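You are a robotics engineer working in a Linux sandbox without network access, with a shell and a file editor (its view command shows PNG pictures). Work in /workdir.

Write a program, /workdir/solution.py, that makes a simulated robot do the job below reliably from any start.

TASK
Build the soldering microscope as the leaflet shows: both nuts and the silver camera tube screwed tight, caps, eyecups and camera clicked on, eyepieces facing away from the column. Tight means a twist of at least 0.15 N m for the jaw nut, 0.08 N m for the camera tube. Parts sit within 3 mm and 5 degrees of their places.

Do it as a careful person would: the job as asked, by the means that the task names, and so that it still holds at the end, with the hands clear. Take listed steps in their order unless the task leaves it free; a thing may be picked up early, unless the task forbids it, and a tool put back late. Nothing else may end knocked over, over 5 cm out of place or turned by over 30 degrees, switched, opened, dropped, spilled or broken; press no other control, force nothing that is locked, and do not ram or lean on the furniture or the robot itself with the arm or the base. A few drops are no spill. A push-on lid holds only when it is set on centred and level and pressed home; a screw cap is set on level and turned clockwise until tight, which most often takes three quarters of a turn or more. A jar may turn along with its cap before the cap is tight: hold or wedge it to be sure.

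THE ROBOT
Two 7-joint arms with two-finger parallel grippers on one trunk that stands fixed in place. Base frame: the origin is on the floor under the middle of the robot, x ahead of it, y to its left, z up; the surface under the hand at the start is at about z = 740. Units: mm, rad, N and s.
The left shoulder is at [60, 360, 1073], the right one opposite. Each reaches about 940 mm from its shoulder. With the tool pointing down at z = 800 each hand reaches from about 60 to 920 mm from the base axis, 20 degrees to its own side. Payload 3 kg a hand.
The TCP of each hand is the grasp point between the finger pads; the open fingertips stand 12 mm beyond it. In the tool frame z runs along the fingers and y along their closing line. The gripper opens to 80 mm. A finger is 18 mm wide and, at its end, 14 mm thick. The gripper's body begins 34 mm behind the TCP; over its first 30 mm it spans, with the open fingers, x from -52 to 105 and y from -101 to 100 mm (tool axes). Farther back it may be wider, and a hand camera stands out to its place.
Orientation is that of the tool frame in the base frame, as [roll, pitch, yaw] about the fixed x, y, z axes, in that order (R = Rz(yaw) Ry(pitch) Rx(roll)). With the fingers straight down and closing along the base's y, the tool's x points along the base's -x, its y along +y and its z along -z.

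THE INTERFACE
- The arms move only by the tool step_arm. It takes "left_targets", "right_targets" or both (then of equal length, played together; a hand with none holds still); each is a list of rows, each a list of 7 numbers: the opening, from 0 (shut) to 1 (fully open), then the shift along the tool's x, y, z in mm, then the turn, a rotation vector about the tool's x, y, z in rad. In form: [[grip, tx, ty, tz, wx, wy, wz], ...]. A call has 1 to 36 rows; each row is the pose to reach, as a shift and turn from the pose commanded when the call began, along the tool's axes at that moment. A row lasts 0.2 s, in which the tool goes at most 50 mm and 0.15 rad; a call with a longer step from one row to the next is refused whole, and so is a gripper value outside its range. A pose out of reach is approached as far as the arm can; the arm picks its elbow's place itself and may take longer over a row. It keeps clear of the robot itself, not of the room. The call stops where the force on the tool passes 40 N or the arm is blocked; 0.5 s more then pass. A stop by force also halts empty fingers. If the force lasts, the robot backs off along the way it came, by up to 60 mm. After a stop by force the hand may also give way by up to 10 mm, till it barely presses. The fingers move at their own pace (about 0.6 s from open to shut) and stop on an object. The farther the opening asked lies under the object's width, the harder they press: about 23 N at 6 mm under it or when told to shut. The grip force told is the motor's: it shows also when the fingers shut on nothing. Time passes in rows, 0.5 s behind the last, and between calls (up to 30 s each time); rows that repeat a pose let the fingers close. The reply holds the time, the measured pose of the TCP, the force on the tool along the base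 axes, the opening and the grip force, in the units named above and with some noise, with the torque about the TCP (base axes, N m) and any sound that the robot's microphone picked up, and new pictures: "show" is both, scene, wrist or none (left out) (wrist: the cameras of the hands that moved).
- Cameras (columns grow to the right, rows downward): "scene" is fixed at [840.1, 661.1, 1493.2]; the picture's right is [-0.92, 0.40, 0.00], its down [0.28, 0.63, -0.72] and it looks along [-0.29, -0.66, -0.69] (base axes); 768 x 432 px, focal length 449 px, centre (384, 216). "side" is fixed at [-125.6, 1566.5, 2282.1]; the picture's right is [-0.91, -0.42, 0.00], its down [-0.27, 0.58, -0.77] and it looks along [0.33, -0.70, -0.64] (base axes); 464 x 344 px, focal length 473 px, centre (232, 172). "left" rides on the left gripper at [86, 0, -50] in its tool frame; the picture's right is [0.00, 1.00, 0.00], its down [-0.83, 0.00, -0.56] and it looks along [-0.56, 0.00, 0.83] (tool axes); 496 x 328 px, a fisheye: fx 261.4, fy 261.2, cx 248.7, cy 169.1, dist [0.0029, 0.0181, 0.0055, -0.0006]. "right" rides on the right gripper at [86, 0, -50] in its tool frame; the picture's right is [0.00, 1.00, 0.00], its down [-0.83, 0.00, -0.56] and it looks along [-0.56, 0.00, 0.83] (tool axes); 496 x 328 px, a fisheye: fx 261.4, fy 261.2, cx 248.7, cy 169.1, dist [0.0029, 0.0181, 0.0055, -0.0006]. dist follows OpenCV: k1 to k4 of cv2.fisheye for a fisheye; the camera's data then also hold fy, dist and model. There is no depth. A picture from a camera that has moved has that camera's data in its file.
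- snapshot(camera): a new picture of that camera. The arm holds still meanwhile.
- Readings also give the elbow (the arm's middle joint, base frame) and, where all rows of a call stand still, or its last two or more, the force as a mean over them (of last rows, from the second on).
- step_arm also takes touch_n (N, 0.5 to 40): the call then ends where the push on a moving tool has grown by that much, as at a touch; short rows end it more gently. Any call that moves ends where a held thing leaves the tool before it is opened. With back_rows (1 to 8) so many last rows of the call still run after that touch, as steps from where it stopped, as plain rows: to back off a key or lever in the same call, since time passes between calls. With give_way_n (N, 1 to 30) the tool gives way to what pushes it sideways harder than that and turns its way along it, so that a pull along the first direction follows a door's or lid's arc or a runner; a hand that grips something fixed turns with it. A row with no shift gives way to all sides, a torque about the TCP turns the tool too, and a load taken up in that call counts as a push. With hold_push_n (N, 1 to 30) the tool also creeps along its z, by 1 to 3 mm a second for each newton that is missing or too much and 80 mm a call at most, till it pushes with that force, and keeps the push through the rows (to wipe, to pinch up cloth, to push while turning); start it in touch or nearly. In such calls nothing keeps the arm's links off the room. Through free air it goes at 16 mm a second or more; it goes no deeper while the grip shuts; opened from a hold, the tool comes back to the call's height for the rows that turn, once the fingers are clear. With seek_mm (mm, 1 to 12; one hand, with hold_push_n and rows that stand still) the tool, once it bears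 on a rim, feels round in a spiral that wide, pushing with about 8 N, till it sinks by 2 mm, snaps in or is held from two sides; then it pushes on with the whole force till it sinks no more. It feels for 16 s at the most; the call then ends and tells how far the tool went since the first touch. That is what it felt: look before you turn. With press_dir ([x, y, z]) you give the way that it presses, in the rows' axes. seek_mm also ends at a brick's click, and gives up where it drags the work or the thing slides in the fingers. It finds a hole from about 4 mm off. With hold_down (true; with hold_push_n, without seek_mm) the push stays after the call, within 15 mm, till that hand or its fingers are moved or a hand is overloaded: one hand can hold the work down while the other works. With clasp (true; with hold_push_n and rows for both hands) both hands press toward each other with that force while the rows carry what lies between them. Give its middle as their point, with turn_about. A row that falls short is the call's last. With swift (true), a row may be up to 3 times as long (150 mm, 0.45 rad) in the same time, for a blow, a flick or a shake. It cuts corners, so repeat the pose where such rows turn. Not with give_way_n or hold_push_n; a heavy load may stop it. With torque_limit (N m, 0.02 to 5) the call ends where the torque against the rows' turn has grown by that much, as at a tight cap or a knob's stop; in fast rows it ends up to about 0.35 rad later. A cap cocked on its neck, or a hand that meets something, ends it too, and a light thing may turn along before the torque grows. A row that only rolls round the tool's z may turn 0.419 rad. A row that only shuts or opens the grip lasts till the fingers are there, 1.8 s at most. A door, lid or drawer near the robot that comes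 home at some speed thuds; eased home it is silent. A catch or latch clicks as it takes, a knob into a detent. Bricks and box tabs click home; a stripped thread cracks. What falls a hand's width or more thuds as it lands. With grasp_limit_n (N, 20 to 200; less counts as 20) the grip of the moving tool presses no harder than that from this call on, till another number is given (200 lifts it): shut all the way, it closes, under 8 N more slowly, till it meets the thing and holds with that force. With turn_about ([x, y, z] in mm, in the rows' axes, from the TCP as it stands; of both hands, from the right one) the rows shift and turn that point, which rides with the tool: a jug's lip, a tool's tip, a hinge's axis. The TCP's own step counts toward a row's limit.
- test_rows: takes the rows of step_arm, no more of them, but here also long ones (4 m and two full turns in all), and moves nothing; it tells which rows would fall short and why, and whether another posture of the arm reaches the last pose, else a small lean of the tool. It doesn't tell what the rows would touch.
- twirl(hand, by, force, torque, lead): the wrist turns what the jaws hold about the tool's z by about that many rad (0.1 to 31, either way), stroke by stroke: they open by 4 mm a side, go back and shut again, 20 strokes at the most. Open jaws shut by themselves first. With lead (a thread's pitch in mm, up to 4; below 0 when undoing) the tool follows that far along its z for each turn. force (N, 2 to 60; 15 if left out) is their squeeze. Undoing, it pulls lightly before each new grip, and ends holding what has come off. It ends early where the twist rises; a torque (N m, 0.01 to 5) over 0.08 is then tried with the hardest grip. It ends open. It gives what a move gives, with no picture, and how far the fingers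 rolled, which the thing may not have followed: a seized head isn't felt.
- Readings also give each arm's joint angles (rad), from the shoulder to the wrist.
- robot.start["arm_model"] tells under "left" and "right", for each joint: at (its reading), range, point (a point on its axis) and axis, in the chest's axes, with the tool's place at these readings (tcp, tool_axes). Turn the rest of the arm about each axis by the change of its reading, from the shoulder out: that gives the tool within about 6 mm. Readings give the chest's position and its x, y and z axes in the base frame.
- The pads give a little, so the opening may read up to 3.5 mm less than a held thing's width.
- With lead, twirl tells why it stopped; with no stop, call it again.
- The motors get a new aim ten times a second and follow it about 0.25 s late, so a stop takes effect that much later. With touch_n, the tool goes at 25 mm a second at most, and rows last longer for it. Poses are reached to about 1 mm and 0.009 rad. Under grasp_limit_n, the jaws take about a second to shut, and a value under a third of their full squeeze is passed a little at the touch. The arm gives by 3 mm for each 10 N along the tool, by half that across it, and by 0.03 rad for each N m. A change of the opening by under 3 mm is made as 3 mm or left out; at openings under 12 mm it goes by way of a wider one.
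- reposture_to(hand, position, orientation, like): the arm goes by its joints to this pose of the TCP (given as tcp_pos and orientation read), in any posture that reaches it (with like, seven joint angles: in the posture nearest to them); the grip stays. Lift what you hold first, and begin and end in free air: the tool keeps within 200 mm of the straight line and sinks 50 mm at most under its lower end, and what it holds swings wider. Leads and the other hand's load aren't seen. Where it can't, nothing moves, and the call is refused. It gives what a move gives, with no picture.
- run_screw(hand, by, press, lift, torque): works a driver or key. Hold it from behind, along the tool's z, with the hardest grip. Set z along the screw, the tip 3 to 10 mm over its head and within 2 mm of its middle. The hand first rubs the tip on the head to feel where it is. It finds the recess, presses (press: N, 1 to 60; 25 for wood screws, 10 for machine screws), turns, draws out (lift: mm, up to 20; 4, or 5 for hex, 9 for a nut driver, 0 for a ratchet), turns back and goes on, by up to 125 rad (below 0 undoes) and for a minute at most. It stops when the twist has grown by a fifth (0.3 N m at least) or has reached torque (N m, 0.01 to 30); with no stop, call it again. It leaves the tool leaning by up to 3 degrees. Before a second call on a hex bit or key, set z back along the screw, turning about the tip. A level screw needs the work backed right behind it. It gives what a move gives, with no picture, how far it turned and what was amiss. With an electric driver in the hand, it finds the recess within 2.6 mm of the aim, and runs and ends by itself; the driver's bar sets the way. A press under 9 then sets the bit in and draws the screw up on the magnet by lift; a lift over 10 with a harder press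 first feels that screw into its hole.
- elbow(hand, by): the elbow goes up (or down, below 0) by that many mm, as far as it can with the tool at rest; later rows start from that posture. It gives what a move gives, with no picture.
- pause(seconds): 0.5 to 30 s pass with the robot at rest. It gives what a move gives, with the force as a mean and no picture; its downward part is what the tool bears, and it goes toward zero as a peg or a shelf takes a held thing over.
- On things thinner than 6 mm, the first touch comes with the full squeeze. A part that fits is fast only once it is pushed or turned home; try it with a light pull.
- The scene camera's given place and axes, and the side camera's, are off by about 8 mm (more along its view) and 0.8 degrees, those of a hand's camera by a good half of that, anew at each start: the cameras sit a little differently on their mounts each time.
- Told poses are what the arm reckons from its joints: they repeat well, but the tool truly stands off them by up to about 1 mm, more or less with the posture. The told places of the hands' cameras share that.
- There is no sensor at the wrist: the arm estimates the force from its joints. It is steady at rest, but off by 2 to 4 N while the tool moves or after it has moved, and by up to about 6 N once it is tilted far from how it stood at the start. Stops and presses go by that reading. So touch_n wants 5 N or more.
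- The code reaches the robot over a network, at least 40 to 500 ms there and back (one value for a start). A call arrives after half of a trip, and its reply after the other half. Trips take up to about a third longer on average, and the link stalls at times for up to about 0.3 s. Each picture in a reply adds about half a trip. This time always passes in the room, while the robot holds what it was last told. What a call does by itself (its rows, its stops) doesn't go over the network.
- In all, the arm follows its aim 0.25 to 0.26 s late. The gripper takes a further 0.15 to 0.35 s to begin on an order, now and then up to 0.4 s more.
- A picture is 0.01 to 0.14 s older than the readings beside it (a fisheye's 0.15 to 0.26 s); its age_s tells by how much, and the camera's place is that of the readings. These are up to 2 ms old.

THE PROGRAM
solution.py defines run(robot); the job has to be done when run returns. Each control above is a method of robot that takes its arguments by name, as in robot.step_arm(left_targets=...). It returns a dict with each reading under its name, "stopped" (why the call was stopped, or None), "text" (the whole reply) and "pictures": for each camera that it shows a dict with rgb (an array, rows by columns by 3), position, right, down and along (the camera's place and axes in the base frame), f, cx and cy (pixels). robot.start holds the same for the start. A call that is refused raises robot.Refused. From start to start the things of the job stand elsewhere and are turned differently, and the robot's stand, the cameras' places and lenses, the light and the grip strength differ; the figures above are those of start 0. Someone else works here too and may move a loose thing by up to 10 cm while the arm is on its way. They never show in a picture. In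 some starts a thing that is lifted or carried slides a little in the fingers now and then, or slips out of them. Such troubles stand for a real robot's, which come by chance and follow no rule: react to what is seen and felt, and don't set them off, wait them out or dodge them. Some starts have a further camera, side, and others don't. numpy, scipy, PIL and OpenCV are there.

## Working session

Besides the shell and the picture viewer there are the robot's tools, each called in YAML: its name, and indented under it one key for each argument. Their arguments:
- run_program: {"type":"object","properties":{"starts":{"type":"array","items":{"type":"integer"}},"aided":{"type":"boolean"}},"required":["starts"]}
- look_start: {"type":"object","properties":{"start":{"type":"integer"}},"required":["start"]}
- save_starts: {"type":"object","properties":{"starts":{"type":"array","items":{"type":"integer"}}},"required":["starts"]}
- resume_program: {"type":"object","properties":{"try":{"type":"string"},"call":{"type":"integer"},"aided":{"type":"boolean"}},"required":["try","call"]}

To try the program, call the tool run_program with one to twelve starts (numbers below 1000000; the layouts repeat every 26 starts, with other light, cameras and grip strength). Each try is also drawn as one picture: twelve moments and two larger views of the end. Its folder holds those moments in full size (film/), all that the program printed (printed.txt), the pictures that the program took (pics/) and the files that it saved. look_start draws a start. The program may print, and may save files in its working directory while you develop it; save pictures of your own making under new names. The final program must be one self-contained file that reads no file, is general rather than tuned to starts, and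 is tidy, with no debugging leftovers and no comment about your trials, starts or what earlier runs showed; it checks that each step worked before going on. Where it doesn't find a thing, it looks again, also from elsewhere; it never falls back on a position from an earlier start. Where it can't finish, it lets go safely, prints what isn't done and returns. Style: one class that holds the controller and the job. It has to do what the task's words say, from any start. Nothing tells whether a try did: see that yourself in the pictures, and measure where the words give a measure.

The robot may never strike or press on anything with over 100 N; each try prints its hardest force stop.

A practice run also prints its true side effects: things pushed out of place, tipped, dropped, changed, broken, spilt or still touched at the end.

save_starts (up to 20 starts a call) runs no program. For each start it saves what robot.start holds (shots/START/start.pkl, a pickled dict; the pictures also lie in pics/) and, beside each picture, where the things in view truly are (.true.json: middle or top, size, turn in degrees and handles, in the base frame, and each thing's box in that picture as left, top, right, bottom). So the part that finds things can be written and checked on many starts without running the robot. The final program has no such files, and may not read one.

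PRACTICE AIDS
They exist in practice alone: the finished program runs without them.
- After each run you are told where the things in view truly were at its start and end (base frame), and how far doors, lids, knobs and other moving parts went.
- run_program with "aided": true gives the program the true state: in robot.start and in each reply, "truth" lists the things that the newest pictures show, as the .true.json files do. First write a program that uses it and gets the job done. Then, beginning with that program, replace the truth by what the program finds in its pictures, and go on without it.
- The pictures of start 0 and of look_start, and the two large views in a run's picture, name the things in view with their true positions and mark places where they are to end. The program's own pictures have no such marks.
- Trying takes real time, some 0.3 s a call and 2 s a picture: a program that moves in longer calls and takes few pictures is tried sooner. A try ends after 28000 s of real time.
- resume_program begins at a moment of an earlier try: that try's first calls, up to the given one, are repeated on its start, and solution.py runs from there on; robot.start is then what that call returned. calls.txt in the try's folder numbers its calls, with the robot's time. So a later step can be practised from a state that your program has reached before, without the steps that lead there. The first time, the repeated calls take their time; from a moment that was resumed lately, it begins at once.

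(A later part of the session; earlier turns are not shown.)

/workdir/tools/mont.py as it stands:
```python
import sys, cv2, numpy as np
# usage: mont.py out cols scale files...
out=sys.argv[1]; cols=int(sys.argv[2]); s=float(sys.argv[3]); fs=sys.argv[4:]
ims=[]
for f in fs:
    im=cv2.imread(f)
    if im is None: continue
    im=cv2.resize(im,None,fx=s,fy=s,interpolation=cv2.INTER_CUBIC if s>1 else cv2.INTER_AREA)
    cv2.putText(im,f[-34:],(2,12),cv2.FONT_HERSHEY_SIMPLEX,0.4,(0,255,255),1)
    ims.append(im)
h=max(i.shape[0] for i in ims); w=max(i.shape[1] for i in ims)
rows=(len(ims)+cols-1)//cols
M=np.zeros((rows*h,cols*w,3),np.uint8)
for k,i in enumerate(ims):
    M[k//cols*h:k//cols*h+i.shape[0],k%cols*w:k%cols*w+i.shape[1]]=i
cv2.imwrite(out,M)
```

View /workdir/view/a.png

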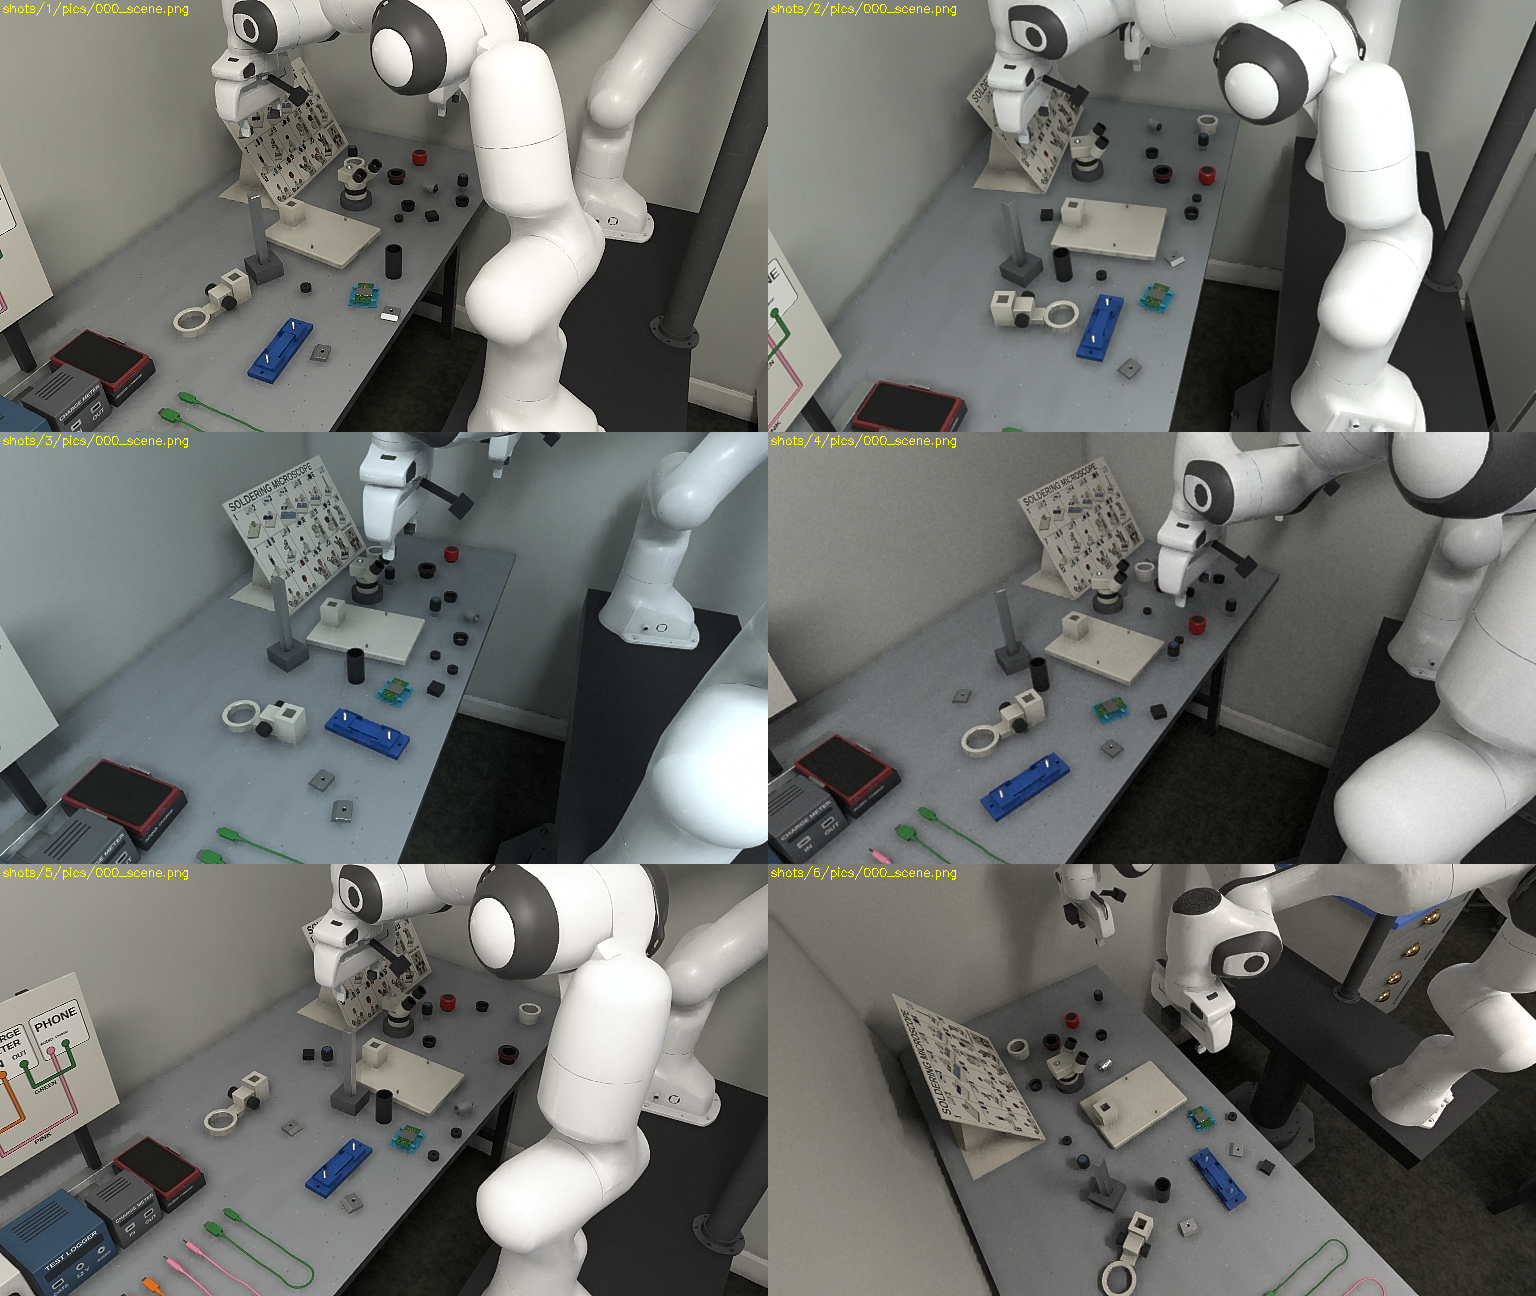

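View /workdir/view/b.png

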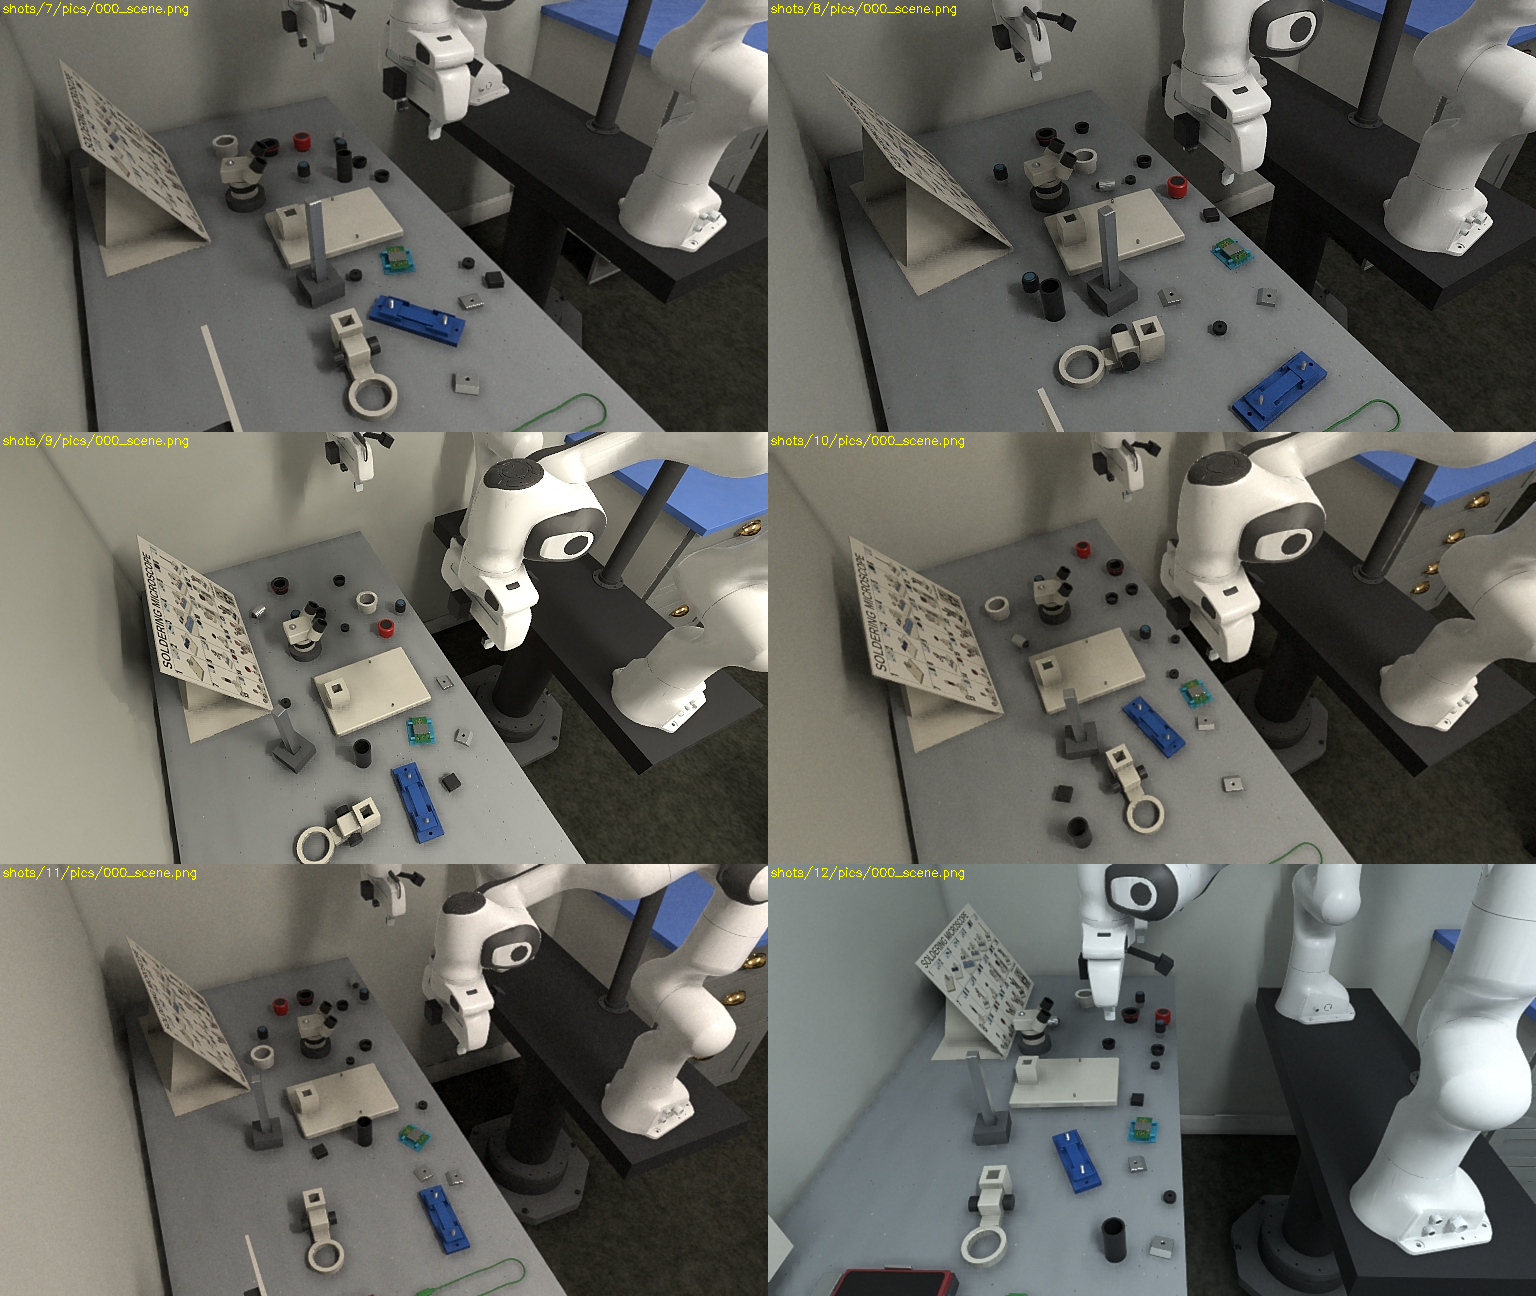

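```bash
cd /workdir; python3 tools/mont.py view/a.png 3 0.72 shots/{13,14,15,16,17,18,19,20,21,22,23,24,25}/pics/000_scene.png
python3 - <<'E'
import json,glob,pickle, numpy as np
A={}
for s in range(26):
    T={}
    for f in glob.glob(f'shots/{s}/pics/*.true.json'):
        for t in json.load(open(f))['things']:
            T[(t['name'],tuple(t['centre']))]=t
    b=[t for k,t in T.items() if k[0]=='microscope base'][0]
    for k,t in T.items():
        A.setdefault(k[0],[]).append(t['centre']+[t['yaw'],t['tilt']]+list(np.array(t['centre'][:2])-b['centre'][:2]))
for k,v in A.items():
    v=np.array(v); print(k,v.min(0),v.max(0))
print(np.array(A['microscope head']))
print(np.array(A['square column'])[:,3])
print(np.array(A['focus arm'])[:,3])
print(np.array(A['phone circuit board'])[:,3])
print(np.array(A['board holder'])[:,3])
E
```

```text
microscope base [499. -67. 775. -99.   0.   0.   0.] [750.  71. 775.  87.   0.   0.   0.]
board holder [ 357.  145.  758. -172.    0. -155.  193.] [684. 506. 758. 173.   0.  43. 451.]
phone circuit board [ 292.   88.  754. -122.    0. -221.  115.] [604. 247. 754. -58.   0. -59. 211.]
holder jaw [ 324.   72.  745. -170.    0. -272.   45.] [923. 535. 745. 171.   0. 294. 486.]
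square column [ 564.   61.  845. -120.    0.   30.   45.] [911. 251. 845. -59.   0. 225. 199.]
height sleeve [ 376. -176.  775. -165.    0. -220. -158.] [907. 458. 775. 142.   0. 255. 441.]
focus arm [ 525.  105.  769. -179.    0.    7.   36.] [877. 464. 769. 177.   0. 287. 424.]
ring light [ 414. -467.  758. -170.    0. -152. -477.] [857. -38. 758. 142.   0. 226. -50.]
objective lens [ 245. -459.  754. -177.    0. -254. -468.] [ 752. -146.  754.  175.    0.  103. -141.]
microscope head [ 493. -276.  806. -127.    0.  -67. -233.] [ 842. -108.  806.  -63.    0.  142. -160.]
eyepiece [ 278. -454.  763. -179.    0. -232. -413.] [875. 260. 763. 179.   0. 234. 191.]
jaw nut [ 263. -393.  747. -179.    0. -239. -374.] [851. 390. 747. 177.   0. 203. 393.]
column cap [ 372. -177.  748. -179.    0. -216. -193.] [853. 433. 748. 161.   0. 244. 368.]
[[ 659. -211.  806.  -75.    0.   78. -182.]
 [ 617. -159.  806. -101.    0.  -12. -175.]
 [ 679. -202.  806.  -67.    0.  113. -212.]
 [ 698. -227.  806.  -90.    0.   57. -160.]
 [ 822. -165.  806.  -63.    0.   95. -175.]
 [ 672. -209.  806.  -82.    0.  122. -174.]
 [ 744. -225.  806.  -90.    0.   96. -168.]
 [ 785. -110.  806. -108.    0.  122. -172.]
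 [ 666. -108.  806.  -89.    0.   59. -163.]
 [ 744. -125.  806.  -90.    0.   95. -190.]
 [ 689. -276.  806. -106.    0.   -8. -211.]
 [ 701. -150.  806.  -97.    0.  -12. -210.]
 [ 793. -143.  806.  -86.    0.  100. -160.]
 [ 749. -267.  806.  -68.    0.  108. -233.]
 [ 812. -143.  806. -127.    0.   62. -192.]
 [ 716. -162.  806.  -91.    0.   90. -231.]
 [ 725. -213.  806.  -86.    0.  131. -167.]
 [ 565. -147.  806.  -76.    0.   66. -182.]
 [ 842. -157.  806.  -84.    0.  142. -222.]
 [ 626. -156.  806.  -96.    0.   91. -182.]
 [ 589. -189.  806.  -90.    0.   42. -193.]
 [ 702. -211.  806. -102.    0.   73. -192.]
 [ 718. -120.  806.  -87.    0.  101. -191.]
 [ 627. -155.  806.  -87.    0.   69. -167.]
 [ 709. -116.  806.  -86.    0.   -7. -163.]
 [ 493. -188.  806.  -95.    0.  -67. -185.]]
[ -84. -120. -108. -109. -115.  -85.  -60.  -86.  -82.  -61. -108. -100.
  -81. -111. -103.  -85. -101.  -79.  -90.  -59.  -89.  -99.  -90.  -86.
  -91.  -84.]
[ 118.  164.  -79.   90.  159. -179.  121.  175.   79.   94. -179.  173.
 -176.  177. -119. -174.   40. -177.  135.  175. -145.  174.  110.   68.
  148. -162.]
[ -99.  -71. -102.  -99. -121.  -82.  -98. -108.  -86. -109.  -92.  -58.
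  -95.  -78.  -76.  -88.  -95.  -91. -114.  -84.  -88.  -94.  -84. -100.
 -110. -122.]
[  55.   93.  -90.  173. -106.  -90.  -93.  130. -172.   85.  -77.  -93.
  116.  145.  -89.  -87. -103.   21.  -88.  -78.  -85.    1.    4.   88.
  -71.  -91.]
```

View /workdir/view/a.png

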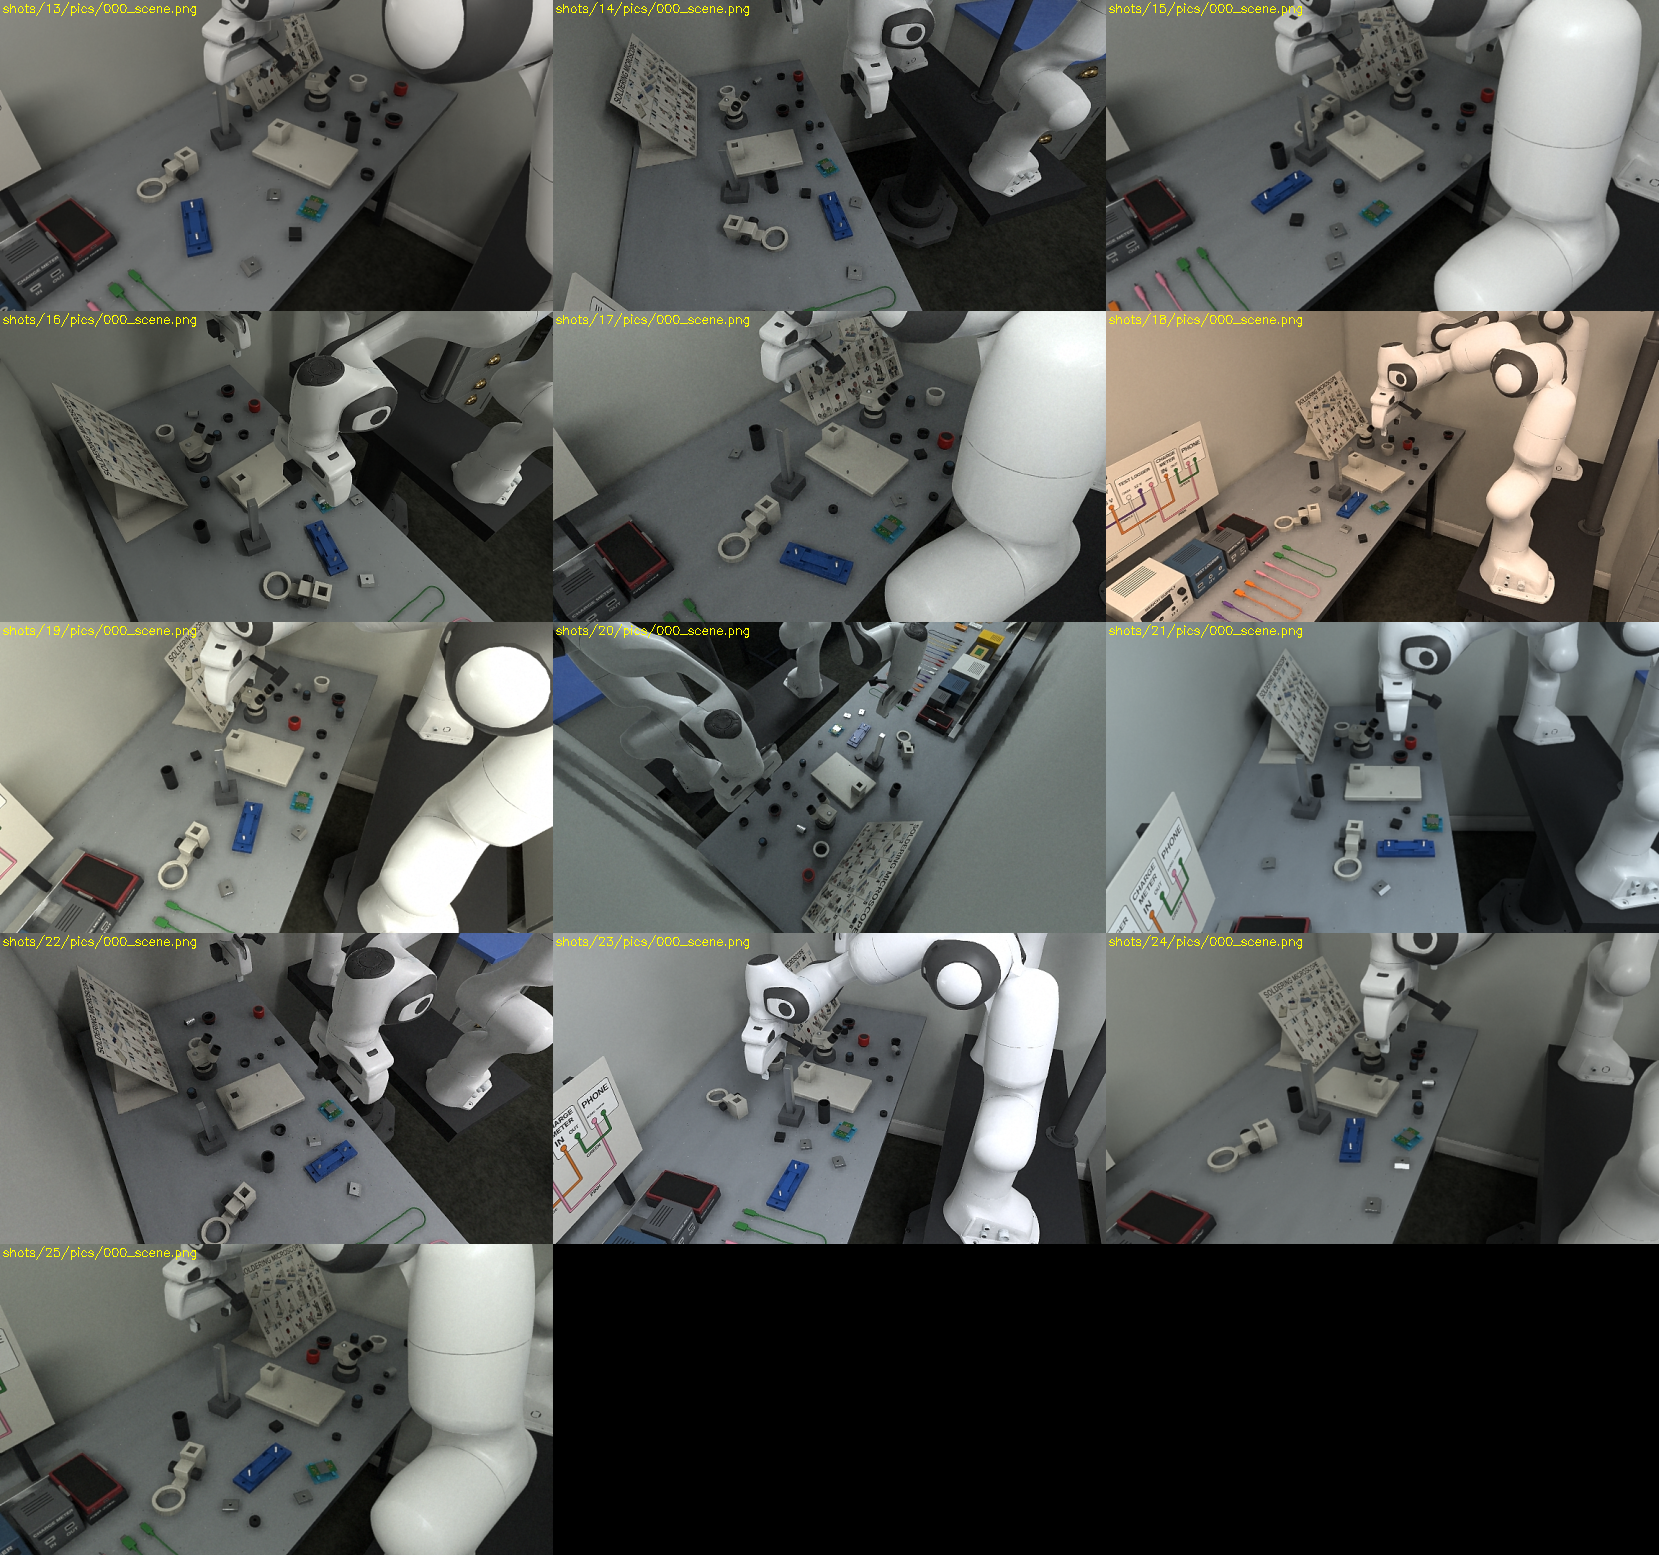

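```bash
cd /workdir; cat > tools/geo.py <<'E'
import numpy as np, json, cv2
class Cam:
    def __init__(s,d):
        s.p=np.array(d['position'],float)
        R=np.array([d['right'],d['down'],d['along']],float)
        u,_,vt=np.linalg.svd(R); s.R=u@vt
        s.fx=d['f']; s.fy=d.get('fy',d['f']); s.cx=d['cx']; s.cy=d['cy']; s.k=d.get('dist')
    def proj(s,P):
        q=(np.asarray(P,float)-s.p)@s.R.T
        if s.k is None:
            return np.stack([s.fx*q[...,0]/q[...,2]+s.cx,s.fy*q[...,1]/q[...,2]+s.cy],-1)
        r=np.hypot(q[...,0],q[...,1])+1e-12; t=np.arctan2(r,q[...,2]); t2=t*t; k=s.k
        d=t*(1+t2*(k[0]+t2*(k[1]+t2*(k[2]+t2*k[3]))))/r
        return np.stack([s.fx*q[...,0]*d+s.cx,s.fy*q[...,1]*d+s.cy],-1)
    def ray(s,uv):
        uv=np.asarray(uv,float); x=(uv[...,0]-s.cx)/s.fx; y=(uv[...,1]-s.cy)/s.fy
        if s.k is None:
            v=np.stack([x,y,np.ones_like(x)],-1); v/=np.linalg.norm(v,axis=-1,keepdims=True)
        else:
            d=np.hypot(x,y)+1e-12; t=d.copy(); k=s.k
            for _ in range(10):
                t2=t*t; t=d/(1+t2*(k[0]+t2*(k[1]+t2*(k[2]+t2*k[3]))))
            v=np.stack([x/d*np.sin(t),y/d*np.sin(t),np.cos(t)],-1)
        return v@s.R
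    def onz(s,uv,z):
        v=s.ray(uv); return s.p+v*((z-s.p[2])/v[...,2])[...,None]
def load(path):
    c=Cam(json.load(open(path[:-4]+'.json'))); c.im=cv2.imread(path); return c
def tri(obs):
    A=np.zeros((3,3)); b=np.zeros(3)
    for c,uv in obs:
        v=c.ray(np.array(uv,float)); M=np.eye(3)-np.outer(v,v); A+=M; b+=M@c.p
    return np.linalg.solve(A,b)
E
python3 - <<'E'
import sys; sys.path.insert(0,'tools')
from geo import *
r=load('shots/0/pics/000_right.png'); s=load('shots/0/pics/000_scene.png'); d=load('shots/0/pics/000_side.png')
print(r.onz([352/3,548/3],742), r.onz([975/3,595/3],742))
print(s.onz([130+388/3,40+530/3],742))
print(tri([(s,[130+93/3,40+35/3]),(d,[229,78])]), tri([(s,[130+76/3,40+295/3]),(d,[185,113])]))
E
```

```text
[ 770.67491085 -583.52702984  742.        ] [ 807.83844387 -164.57248136  742.        ]
[ 800.8852422  -181.00425182  742.        ]
[ 906.71257977 -595.68012363  993.1851961 ] [ 944.91743341 -165.06181242 1001.23485767]
```

```bash
cd /workdir; mkdir -p dev; cat > dev/lib0.py <<'E'
import numpy as np, cv2, time, os, json, pickle
from scipy.spatial.transform import Rotation as Rot
def Rz(a): return Rot.from_rotvec([0,0,a]).as_matrix()
def Ry(a): return Rot.from_rotvec([0,a,0]).as_matrix()
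def Rx(a): return Rot.from_rotvec([a,0,0]).as_matrix()
DOWN=np.diag([-1.,1,-1])
def look_R(along,down):
    a=np.array(along,float); a/=np.linalg.norm(a); d=np.array(down,float); d-=a*(a@d); d/=np.linalg.norm(d)
    z=0.8275*a-0.5615*d; x=-0.5615*a-0.8275*d
    z/=np.linalg.norm(z); x/=np.linalg.norm(x)
    return np.stack([x,np.cross(z,x),z],1)
class H:
    def __init__(s,robot):
        s.r=robot; s.last=robot.start; s.cmd={}; s.g={}
        for h in ('left','right'):
            s.cmd[h]=s.meas(h); s.g[h]=min(1,s.last[h+'_grip_width']/80)
    def meas(s,h):
        return np.array(s.last[h+'_tcp_pos'],float),Rot.from_euler('xyz',s.last[h+'_orientation']).as_matrix()
    def go(s,h,p=None,R=None,g=None,step=40,ang=0.13,hold=0,**kw):
        p0,R0=s.cmd[h]
        p=p0 if p is None else np.array(p,float); R=R0 if R is None else R
        if g is not None: s.g[h]=g
        while True:
            p0,R0=s.cmd[h]
            t=R0.T@(p-p0); w=Rot.from_matrix(R0.T@R).as_rotvec()
            n=max(1,int(np.ceil(max(np.linalg.norm(t)/step,np.linalg.norm(w)/ang))))
            m=min(n,36-hold)
            rows=[[s.g[h],*(t*k/n),*(w*k/n)] for k in range(1,m+1)]
            if m==n: rows+=[rows[-1]]*hold
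            rows=[[float(x) for x in r] for r in rows]
            s.last=s.r.step_arm(**{h+'_targets':rows},**kw)
            if s.last['stopped']:
                print('stopped',s.last['stopped']); s.cmd[h]=s.meas(h); return s.last
            s.cmd[h]=(p0+R0@t*m/n,R0@Rot.from_rotvec(w*m/n).as_matrix())
            if m==n: return s.last
    def err(s,h):
        p,R=s.meas(h); return np.round(p-s.cmd[h][0],2),np.round(Rot.from_matrix(R@s.cmd[h][1].T).as_rotvec(),4)
    def camto(s,h,c,along,down,**kw):
        R=look_R(along,down); return s.go(h,np.array(c)-R@[86,0,-50],R,**kw)
E
cat > dev/e1.py <<'E'
def run(robot):
    print(os.getcwd(), os.listdir('.'), os.path.exists('/workdir/dev/lib0.py'), [a for a in dir(robot) if not a.startswith('_')])
    m=H(robot)
    o=np.array([803,-175,742.]); u=np.array([770,-592,742.])-o; u/=np.linalg.norm(u)
    v=np.array([944,-180,1000.])-o; v-=u*(u@v); v/=np.linalg.norm(v); n=np.cross(u,v)
    if n[0]>0: n=-n
    first=True
    for vv,uus,d in ((235,[45,120,195,270,345,385],135),(150,[385,330,260,190,120,50],135),(85,[60,130,200,270,330,380],150)):
        for uu in uus:
            t=o+u*uu+v*(vv if vv>100 else 50)
            c=o+u*uu+v*(vv+(0 if vv>100 else 25))+n*d
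            t0=time.time()
            r=m.camto('right',c,t-c,v,hold=2,show='wrist',step=30)
            print(m.err('right'),time.time()-t0,r['clock'])
            if first: print(r['text']); print(r.keys()); first=False
E
cat dev/lib0.py dev/e1.py > solution.py
```

```text
(no output)
```

run_program:
  starts: [0]
  aided: true

```text
start 0: the program ran to its end; ended at 37 s after 18 calls; force stops 1, the hardest at 40 N; side effects: none; picture: runs/003_start0/film.png
truly, at the start (base frame, mm): microscope base middle [581.0, -29.0, 775.0], turned -87.0 degrees; board holder middle [540.0, 263.0, 758.0], turned 55.0 degrees; phone circuit board middle [411.0, 151.0, 754.0], turned -99.0 degrees; holder jaw middle [541.0, 398.0, 745.0], turned 149.0 degrees; holder jaw middle [562.0, 145.0, 745.0], turned -2.0 degrees; square column middle [672.0, 153.0, 845.0], turned -84.0 degrees; height sleeve middle [376.0, -44.0, 775.0], turned -113.0 degrees; focus arm middle [817.0, 225.0, 769.0], turned 118.0 degrees; ring light middle [663.0, -347.0, 758.0], turned -34.0 degrees; objective lens middle [523.0, -427.0, 754.0], turned -87.0 degrees; microscope head middle [659.0, -211.0, 806.0], turned -75.0 degrees; eyepiece middle [780.0, 29.0, 763.0], turned -21.0 degrees; eyepiece middle [407.0, -263.0, 763.0], turned -179.0 degrees; jaw nut middle [565.0, -313.0, 747.0], turned 55.0 degrees; jaw nut middle [456.0, -268.0, 747.0], turned -110.0 degrees; column cap middle [493.0, 129.0, 748.0], turned 97.0 degrees
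truly, at the end (base frame, mm): microscope base middle [581.0, -29.0, 775.0], turned -87.0 degrees; board holder middle [540.0, 263.0, 758.0], turned 55.0 degrees; phone circuit board middle [411.0, 151.0, 754.0], turned -99.0 degrees; holder jaw middle [541.0, 398.0, 745.0], turned 149.0 degrees; holder jaw middle [562.0, 145.0, 745.0], turned -2.0 degrees; square column middle [672.0, 153.0, 845.0], turned -84.0 degrees; height sleeve middle [376.0, -44.0, 775.0], turned -113.0 degrees; focus arm middle [817.0, 225.0, 769.0], turned 118.0 degrees; ring light middle [663.0, -347.0, 758.0], turned -34.0 degrees; objective lens middle [523.0, -427.0, 754.0], turned -87.0 degrees; microscope head middle [659.0, -211.0, 806.0], turned -75.0 degrees; eyepiece middle [780.0, 29.0, 763.0], turned -21.0 degrees; eyepiece middle [407.0, -263.0, 763.0], turned -179.0 degrees; jaw nut middle [565.0, -313.0, 747.0], turned 55.0 degrees; jaw nut middle [456.0, -268.0, 747.0], turned -110.0 degrees; column cap middle [493.0, 129.0, 748.0], turned 97.0 degrees
0.06, 0.03]
right_grip_width: 80.1
right_finger_force: 0.0
right_joint angles: [0.161, 0.819, 0.017, 1.155, -0.192, 0.716, 0.361]
right_elbow: [343.0, -312.0, 1228.9]
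right joints allow a turn about the tool's z of: [1.92, -4.189]
chest position: [0.1, -0.2, 1073.1]
chest axes: [[1.0, 0.0, 0.0], [0.0, 1.0, 0.0], [0.0, 0.0, 1.0]]
dict_keys(['stopped', 'text', 'clock', 'left_tcp_pos', 'left_orientation', 'left_wrist_force', 'left_mean force', 'left_ft_torque', 'left_grip_width', 'left_finger_force', 'left_joint angles', 'left_elbow', 'right_tcp_pos', 'right_orientation', 'right_wrist_force', 'right_mean force', 'right_ft_torque', 'right_grip_width', 'right_finger_force', 'right_joint angles', 'right_elbow', "right joints allow a turn about the tool's z of", 'chest position', 'chest axes', 'truth', 'pictures'])
(array([-0.58,  0.21, -0.08]), array([-0.0014, -0.0003,  0.0047])) 1.047785758972168 5.5
(array([ 0.23, -0.03,  0.22]), array([-0.0014, -0.0003,  0.0027])) 1.1691539287567139 7.4
(array([-0.25,  0.64,  0.32]), array([-0.0014, -0.0003,  0.0047])) 1.0869865417480469 9.4
(array([-0.33,  0.2 ,  0.32]), array([-0.0006, -0.0004,  0.0031])) 1.0357248783111572 11.4
(array([ 2.02, 14.28, -2.08]), array([-0.0175, -0.0001,  0.0024])) 1.1668918132781982 13.2
stopped stopped in row 3 (right hand): the force on the tool passed its limit at 40 N (the readings are from after the stop); the commanded pose is now the measured one
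(array([0., 0., 0.]), array([0., 0., 0.])) 0.9494917392730713 14.7
(array([-0.69,  0.34, -0.49]), array([ 0.0127, -0.0044,  0.0051])) 1.0931925773620605 16.7
(array([-0.81,  0.35,  0.51]), array([ 0.0109, -0.0043,  0.0042])) 1.1583092212677002 18.6
(array([-0.84,  0.77,  1.41]), array([ 0.0108, -0.0053,  0.0032])) 1.1107947826385498 20.6
(array([-1.16,  0.79,  2.21]), array([ 0.0109, -0.0043,  0.0042])) 1.1956629753112793 22.6
(array([-1.88,  0.81,  3.11]), array([ 0.0109, -0.0043,  0.0042])) 1.1838960647583008 24.6
(array([-0.95,  1.41,  3.25]), array([0.0146, 0.001 , 0.0067])) 1.2121202945709229 26.6
(array([-1.43,  1.4 ,  2.55]), array([ 0.0135, -0.001 ,  0.0067])) 1.0578324794769287 28.6
(array([-0.91,  1.58,  1.65]), array([ 0.0145, -0.001 ,  0.0087])) 1.2030932903289795 30.5
(array([-1.18,  1.16,  0.75]), array([ 0.0135, -0.001 ,  0.0067])) 2.860944986343384 32.5
(array([-0.35,  1.07, -0.35]), array([ 0.0135, -0.001 ,  0.0067])) 1.103492021560669 34.5
(array([ 0.29,  5.72, -1.95]), array([0.0087, 0.0015, 0.0132])) 1.1021509170532227 36.2
```

```bash
cd /workdir; ls runs runs/003_start0 runs/003_start0/pics; head -c 2500 runs/003_start0/printed.txt; cat runs/003_start0/calls.txt | cut -c1-200 | head -5
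python3 - <<'E'
import cv2,glob,numpy as np
fs=sorted(glob.glob('runs/003_start0/pics/*_right.png'))
print(fs)
ims=[cv2.resize(cv2.rotate(cv2.imread(f),cv2.ROTATE_180)[60:],None,fx=1.8,fy=1.8,interpolation=cv2.INTER_CUBIC) for f in fs if '000_' not in f]
for k in range(3):
    g=ims[6*k:6*k+6]
    while len(g)<6: g.append(g[0]*0)
    cv2.imwrite(f'view/l{k}.png',np.vstack([np.hstack(g[0:2]),np.hstack(g[2:4]),np.hstack(g[4:6])]))
E
```

```text
runs:
003_start0

runs/003_start0:
calls.txt
film
film.png
pics
printed.txt
solution.py

runs/003_start0/pics:
000_left.json
000_left.png
000_right.json
000_right.png
000_scene.json
000_scene.png
000_side.json
000_side.png
001_right.json
001_right.png
002_right.json
002_right.png
004_right.json
004_right.png
005_right.json
005_right.png
006_right.json
006_right.png
008_right.json
008_right.png
009_right.json
009_right.png
010_right.json
010_right.png
012_right.json
012_right.png
013_right.json
013_right.png
014_right.json
014_right.png
016_right.json
016_right.png
017_right.json
017_right.png
018_right.json
018_right.png
020_right.json
020_right.png
021_right.json
021_right.png
022_right.json
022_right.png
024_right.json
024_right.png
/workdir/runs/003_start0 ['.link', 'solution.py', 'printed.txt', 'pics'] True ['Refused', 'start']
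(array([-0.5 ,  0.74, -0.48]), array([-0.0014, -0.0003,  0.0047])) 1.5587050914764404 3.5
clock: 3.5
left_tcp_pos: [480.6, 65.4, 1043.7]
left_orientation: [-3.142, 0.0, -3.142]
left_wrist_force: [0.2, 0.5, -0.4]
left_mean force: [0.21, 0.24, -0.27]
left_ft_torque: [-0.04, -0.01, -0.13]
left_grip_width: 80.1
left_finger_force: 0.0
left_joint angles: [0.483, -0.072, 0.126, 2.227, 0.012, 0.986, 0.604]
left_elbow: [107.2, 323.0, 1394.1]
right_tcp_pos: [892.2, -226.5, 1007.3]
right_orientation: [-3.14, 0.475, 3.068]
right_wrist_force: [-1.4, -0.7, -0.8]
right_mean force: [-0.59, -1.14, -1.14]
right_ft_torque: [0.23, -0.06, 0.03]
right_grip_width: 80.1
right_finger_force: 0.0
right_joint angles: [0.161, 0.819, 0.017, 1.155, -0.192, 0.716, 0.361]
right_elbow: [343.0, -312.0, 1228.9]
right joints allow a turn about the tool's z of: [1.92, -4.189]
chest position: [0.1, -0.2, 1073.1]
chest axes: [[1.0, 0.0, 0.0], [0.0, 1.0, 0.0], [0.0, 0.0, 1.0]]
dict_keys(['stopped', 'text', 'clock', 'left_tcp_pos', 'left_orientation', 'left_wrist_force', 'left_mean force', 'left_ft_torque', 'left_grip_width', 'left_finger_force', 'left_joint angles', 'left_elbow', 'right_tcp_pos', 'right_orientation', 'right_wrist_force', 'right_mean force', 'right_ft_torque', 'right_grip_width', 'right_finger_force', 'right_joint angles', 'right_elbow', "right joints allow a turn about the tool's z of", 'chest position', 'chest axes', 'truth', 'pictures'])
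(array([-0.58,  0.21, -0.08]), array([-0.0014, -0.0003,  0.0047])) 1.047785758972168 5.5
(array([ 0.23, -0.03,  0.22]), array([-0.0014, -0.0003,  0.0027])) 1.1691539287567139 7.4
(array([-0.25,  0.64,  0.32]), array([-0.0014, -0.0003,  0.0047])) 1.0869865417480469 9.4
(array([-0.33,  0.2 ,  0.32]), array([-0.0006, -0.0004,  0.0031])) 1.0357248783111572 11.4
(array([ 2.02, 14.28, -2.08]), array([-0.0175, -0.0001,  0.0024])) 1.1668918132781982 13.2
stopped stopped in row 3 (right hand): the force on the tool passed its limit at 40 N (the readings are from after the stop); the commanded pose is now the measured one
(array([0., 0., 0.]), array([0., 0., 0.])) 0.9494917392730713 14.7
(array([-0.69,  0.34, -0.49]), array([ 0.0127, -0.0044,  0.0051])) 1.0931925773620605 16.7
(array([-0.81,  0.35,  0.51]), array([ 0.0109, -0.0043,  0.0042])) 1.1583092212677002 18.6
(array([-0.84,  0.77,  1.41]), array([ 0.0108, -0.0053,  0.0032])) 1.1107947826385498 20.6
(1 3.5 s step_arm
2 5.5 s step_arm
3 7.4 s step_arm
4 9.4 s step_arm
5 11.4 s step_arm
['runs/003_start0/pics/000_right.png', 'runs/003_start0/pics/001_right.png', 'runs/003_start0/pics/002_right.png', 'runs/003_start0/pics/004_right.png', 'runs/003_start0/pics/005_right.png', 'runs/003_start0/pics/006_right.png', 'runs/003_start0/pics/008_right.png', 'runs/003_start0/pics/009_right.png', 'runs/003_start0/pics/010_right.png', 'runs/003_start0/pics/012_right.png', 'runs/003_start0/pics/013_right.png', 'runs/003_start0/pics/014_right.png', 'runs/003_start0/pics/016_right.png', 'runs/003_start0/pics/017_right.png', 'runs/003_start0/pics/018_right.png', 'runs/003_start0/pics/020_right.png', 'runs/003_start0/pics/021_right.png', 'runs/003_start0/pics/022_right.png', 'runs/003_start0/pics/024_right.png']
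```

View /workdir/view/l0.png

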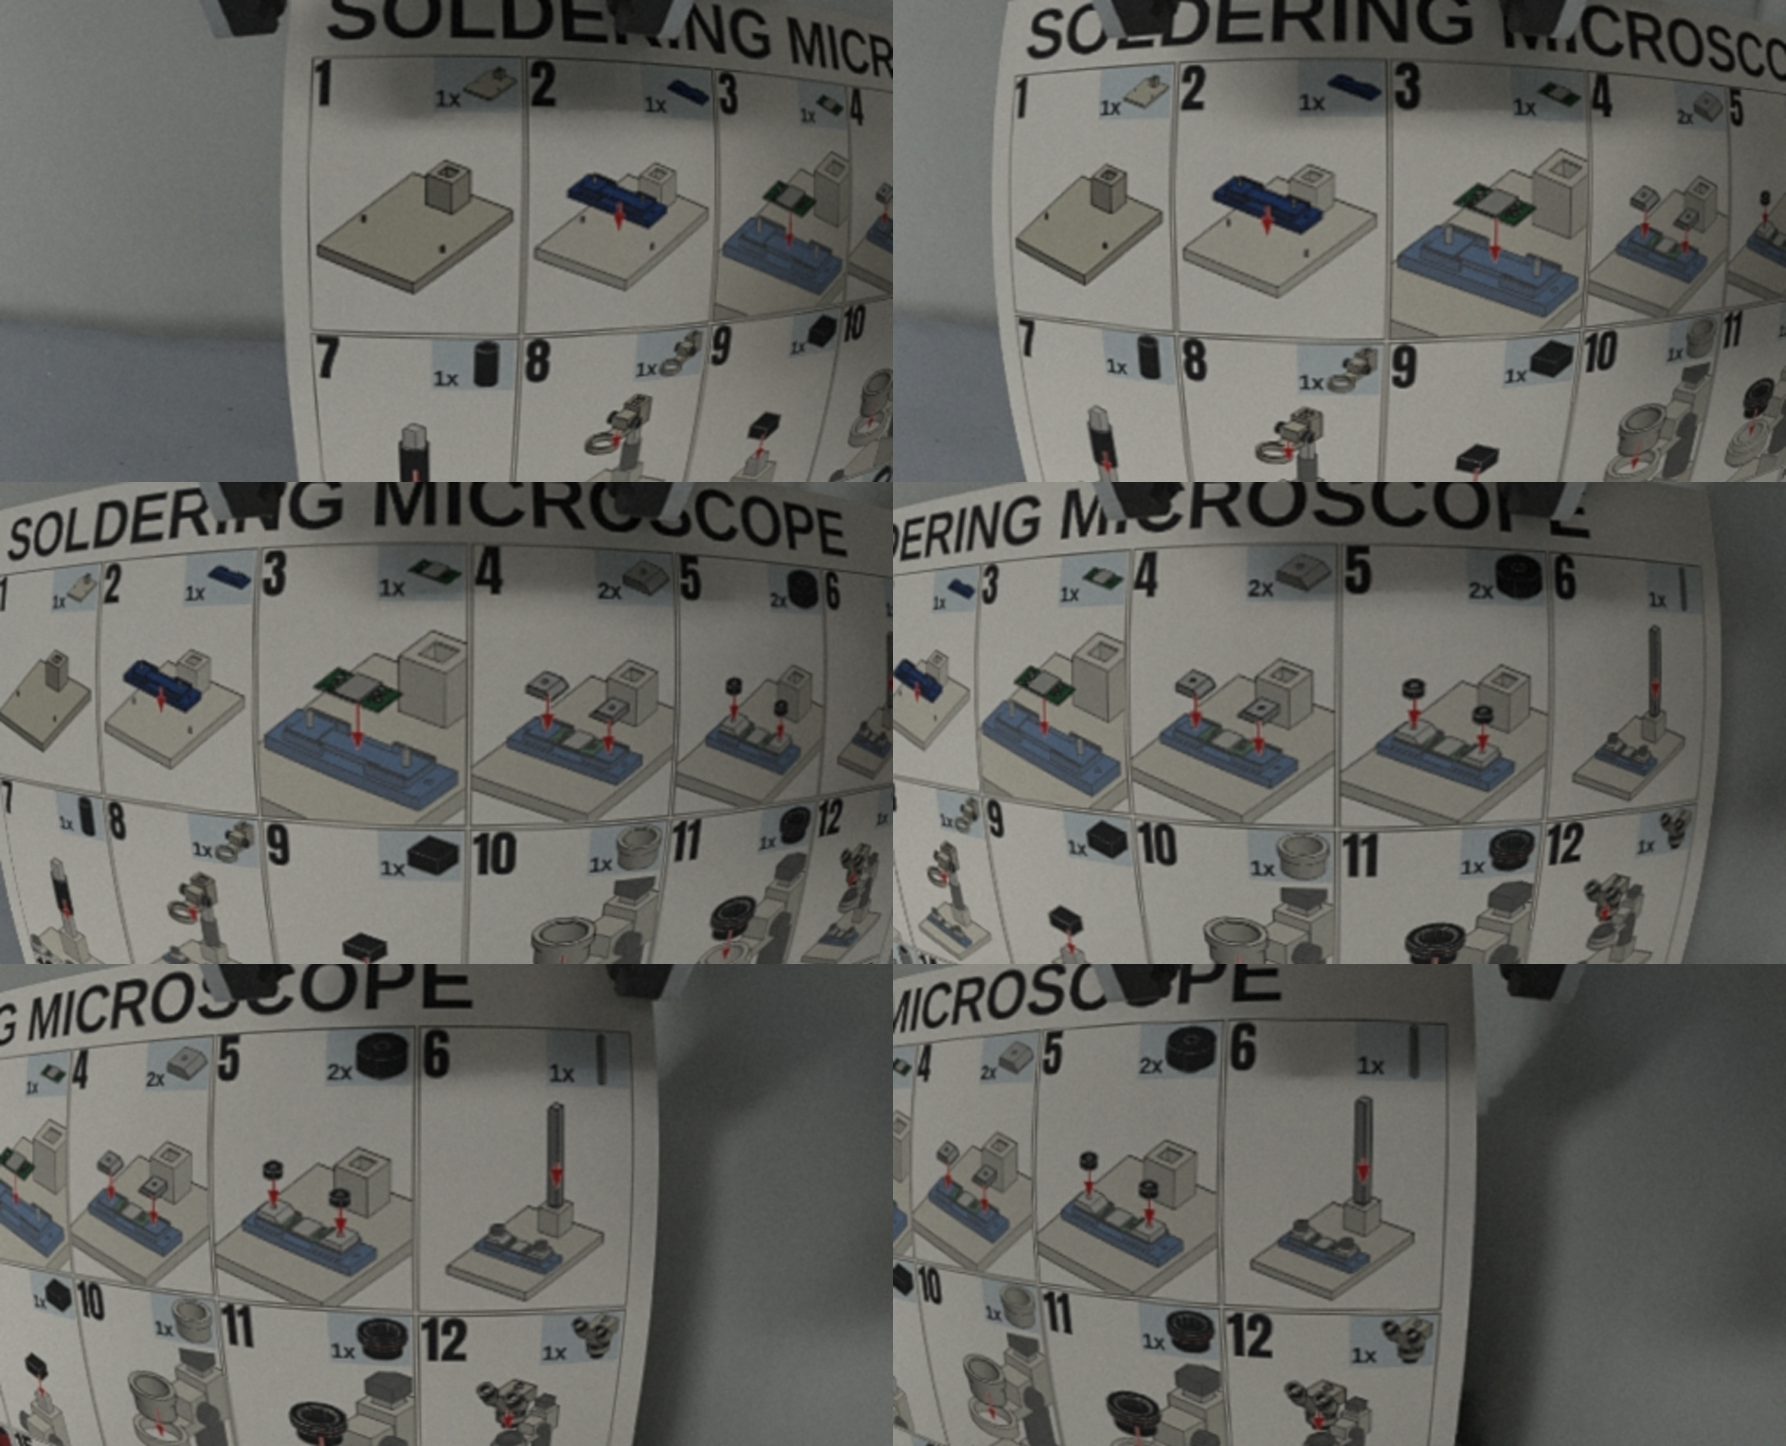

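```bash
cd /workdir; python3 - <<'E'
import cv2,glob,numpy as np
def c(n): 
    im=cv2.rotate(cv2.imread(f'runs/003_start0/pics/{n:03d}_right.png'),cv2.ROTATE_180)[70:310,130:370]
    im=np.clip(im*1.6,0,255).astype(np.uint8)
    return cv2.resize(im,None,fx=2.4,fy=2.4,interpolation=cv2.INTER_CUBIC)
cv2.imwrite('view/l1.png',np.vstack([np.hstack([c(n) for n in (16,14,13)]),np.hstack([c(n) for n in (12,10,9)])]))
cv2.imwrite('view/l2.png',np.vstack([np.hstack([c(n) for n in (17,18,20)]),np.hstack([c(n) for n in (21,22,24)])]))
E
```

```text
(no output)
```

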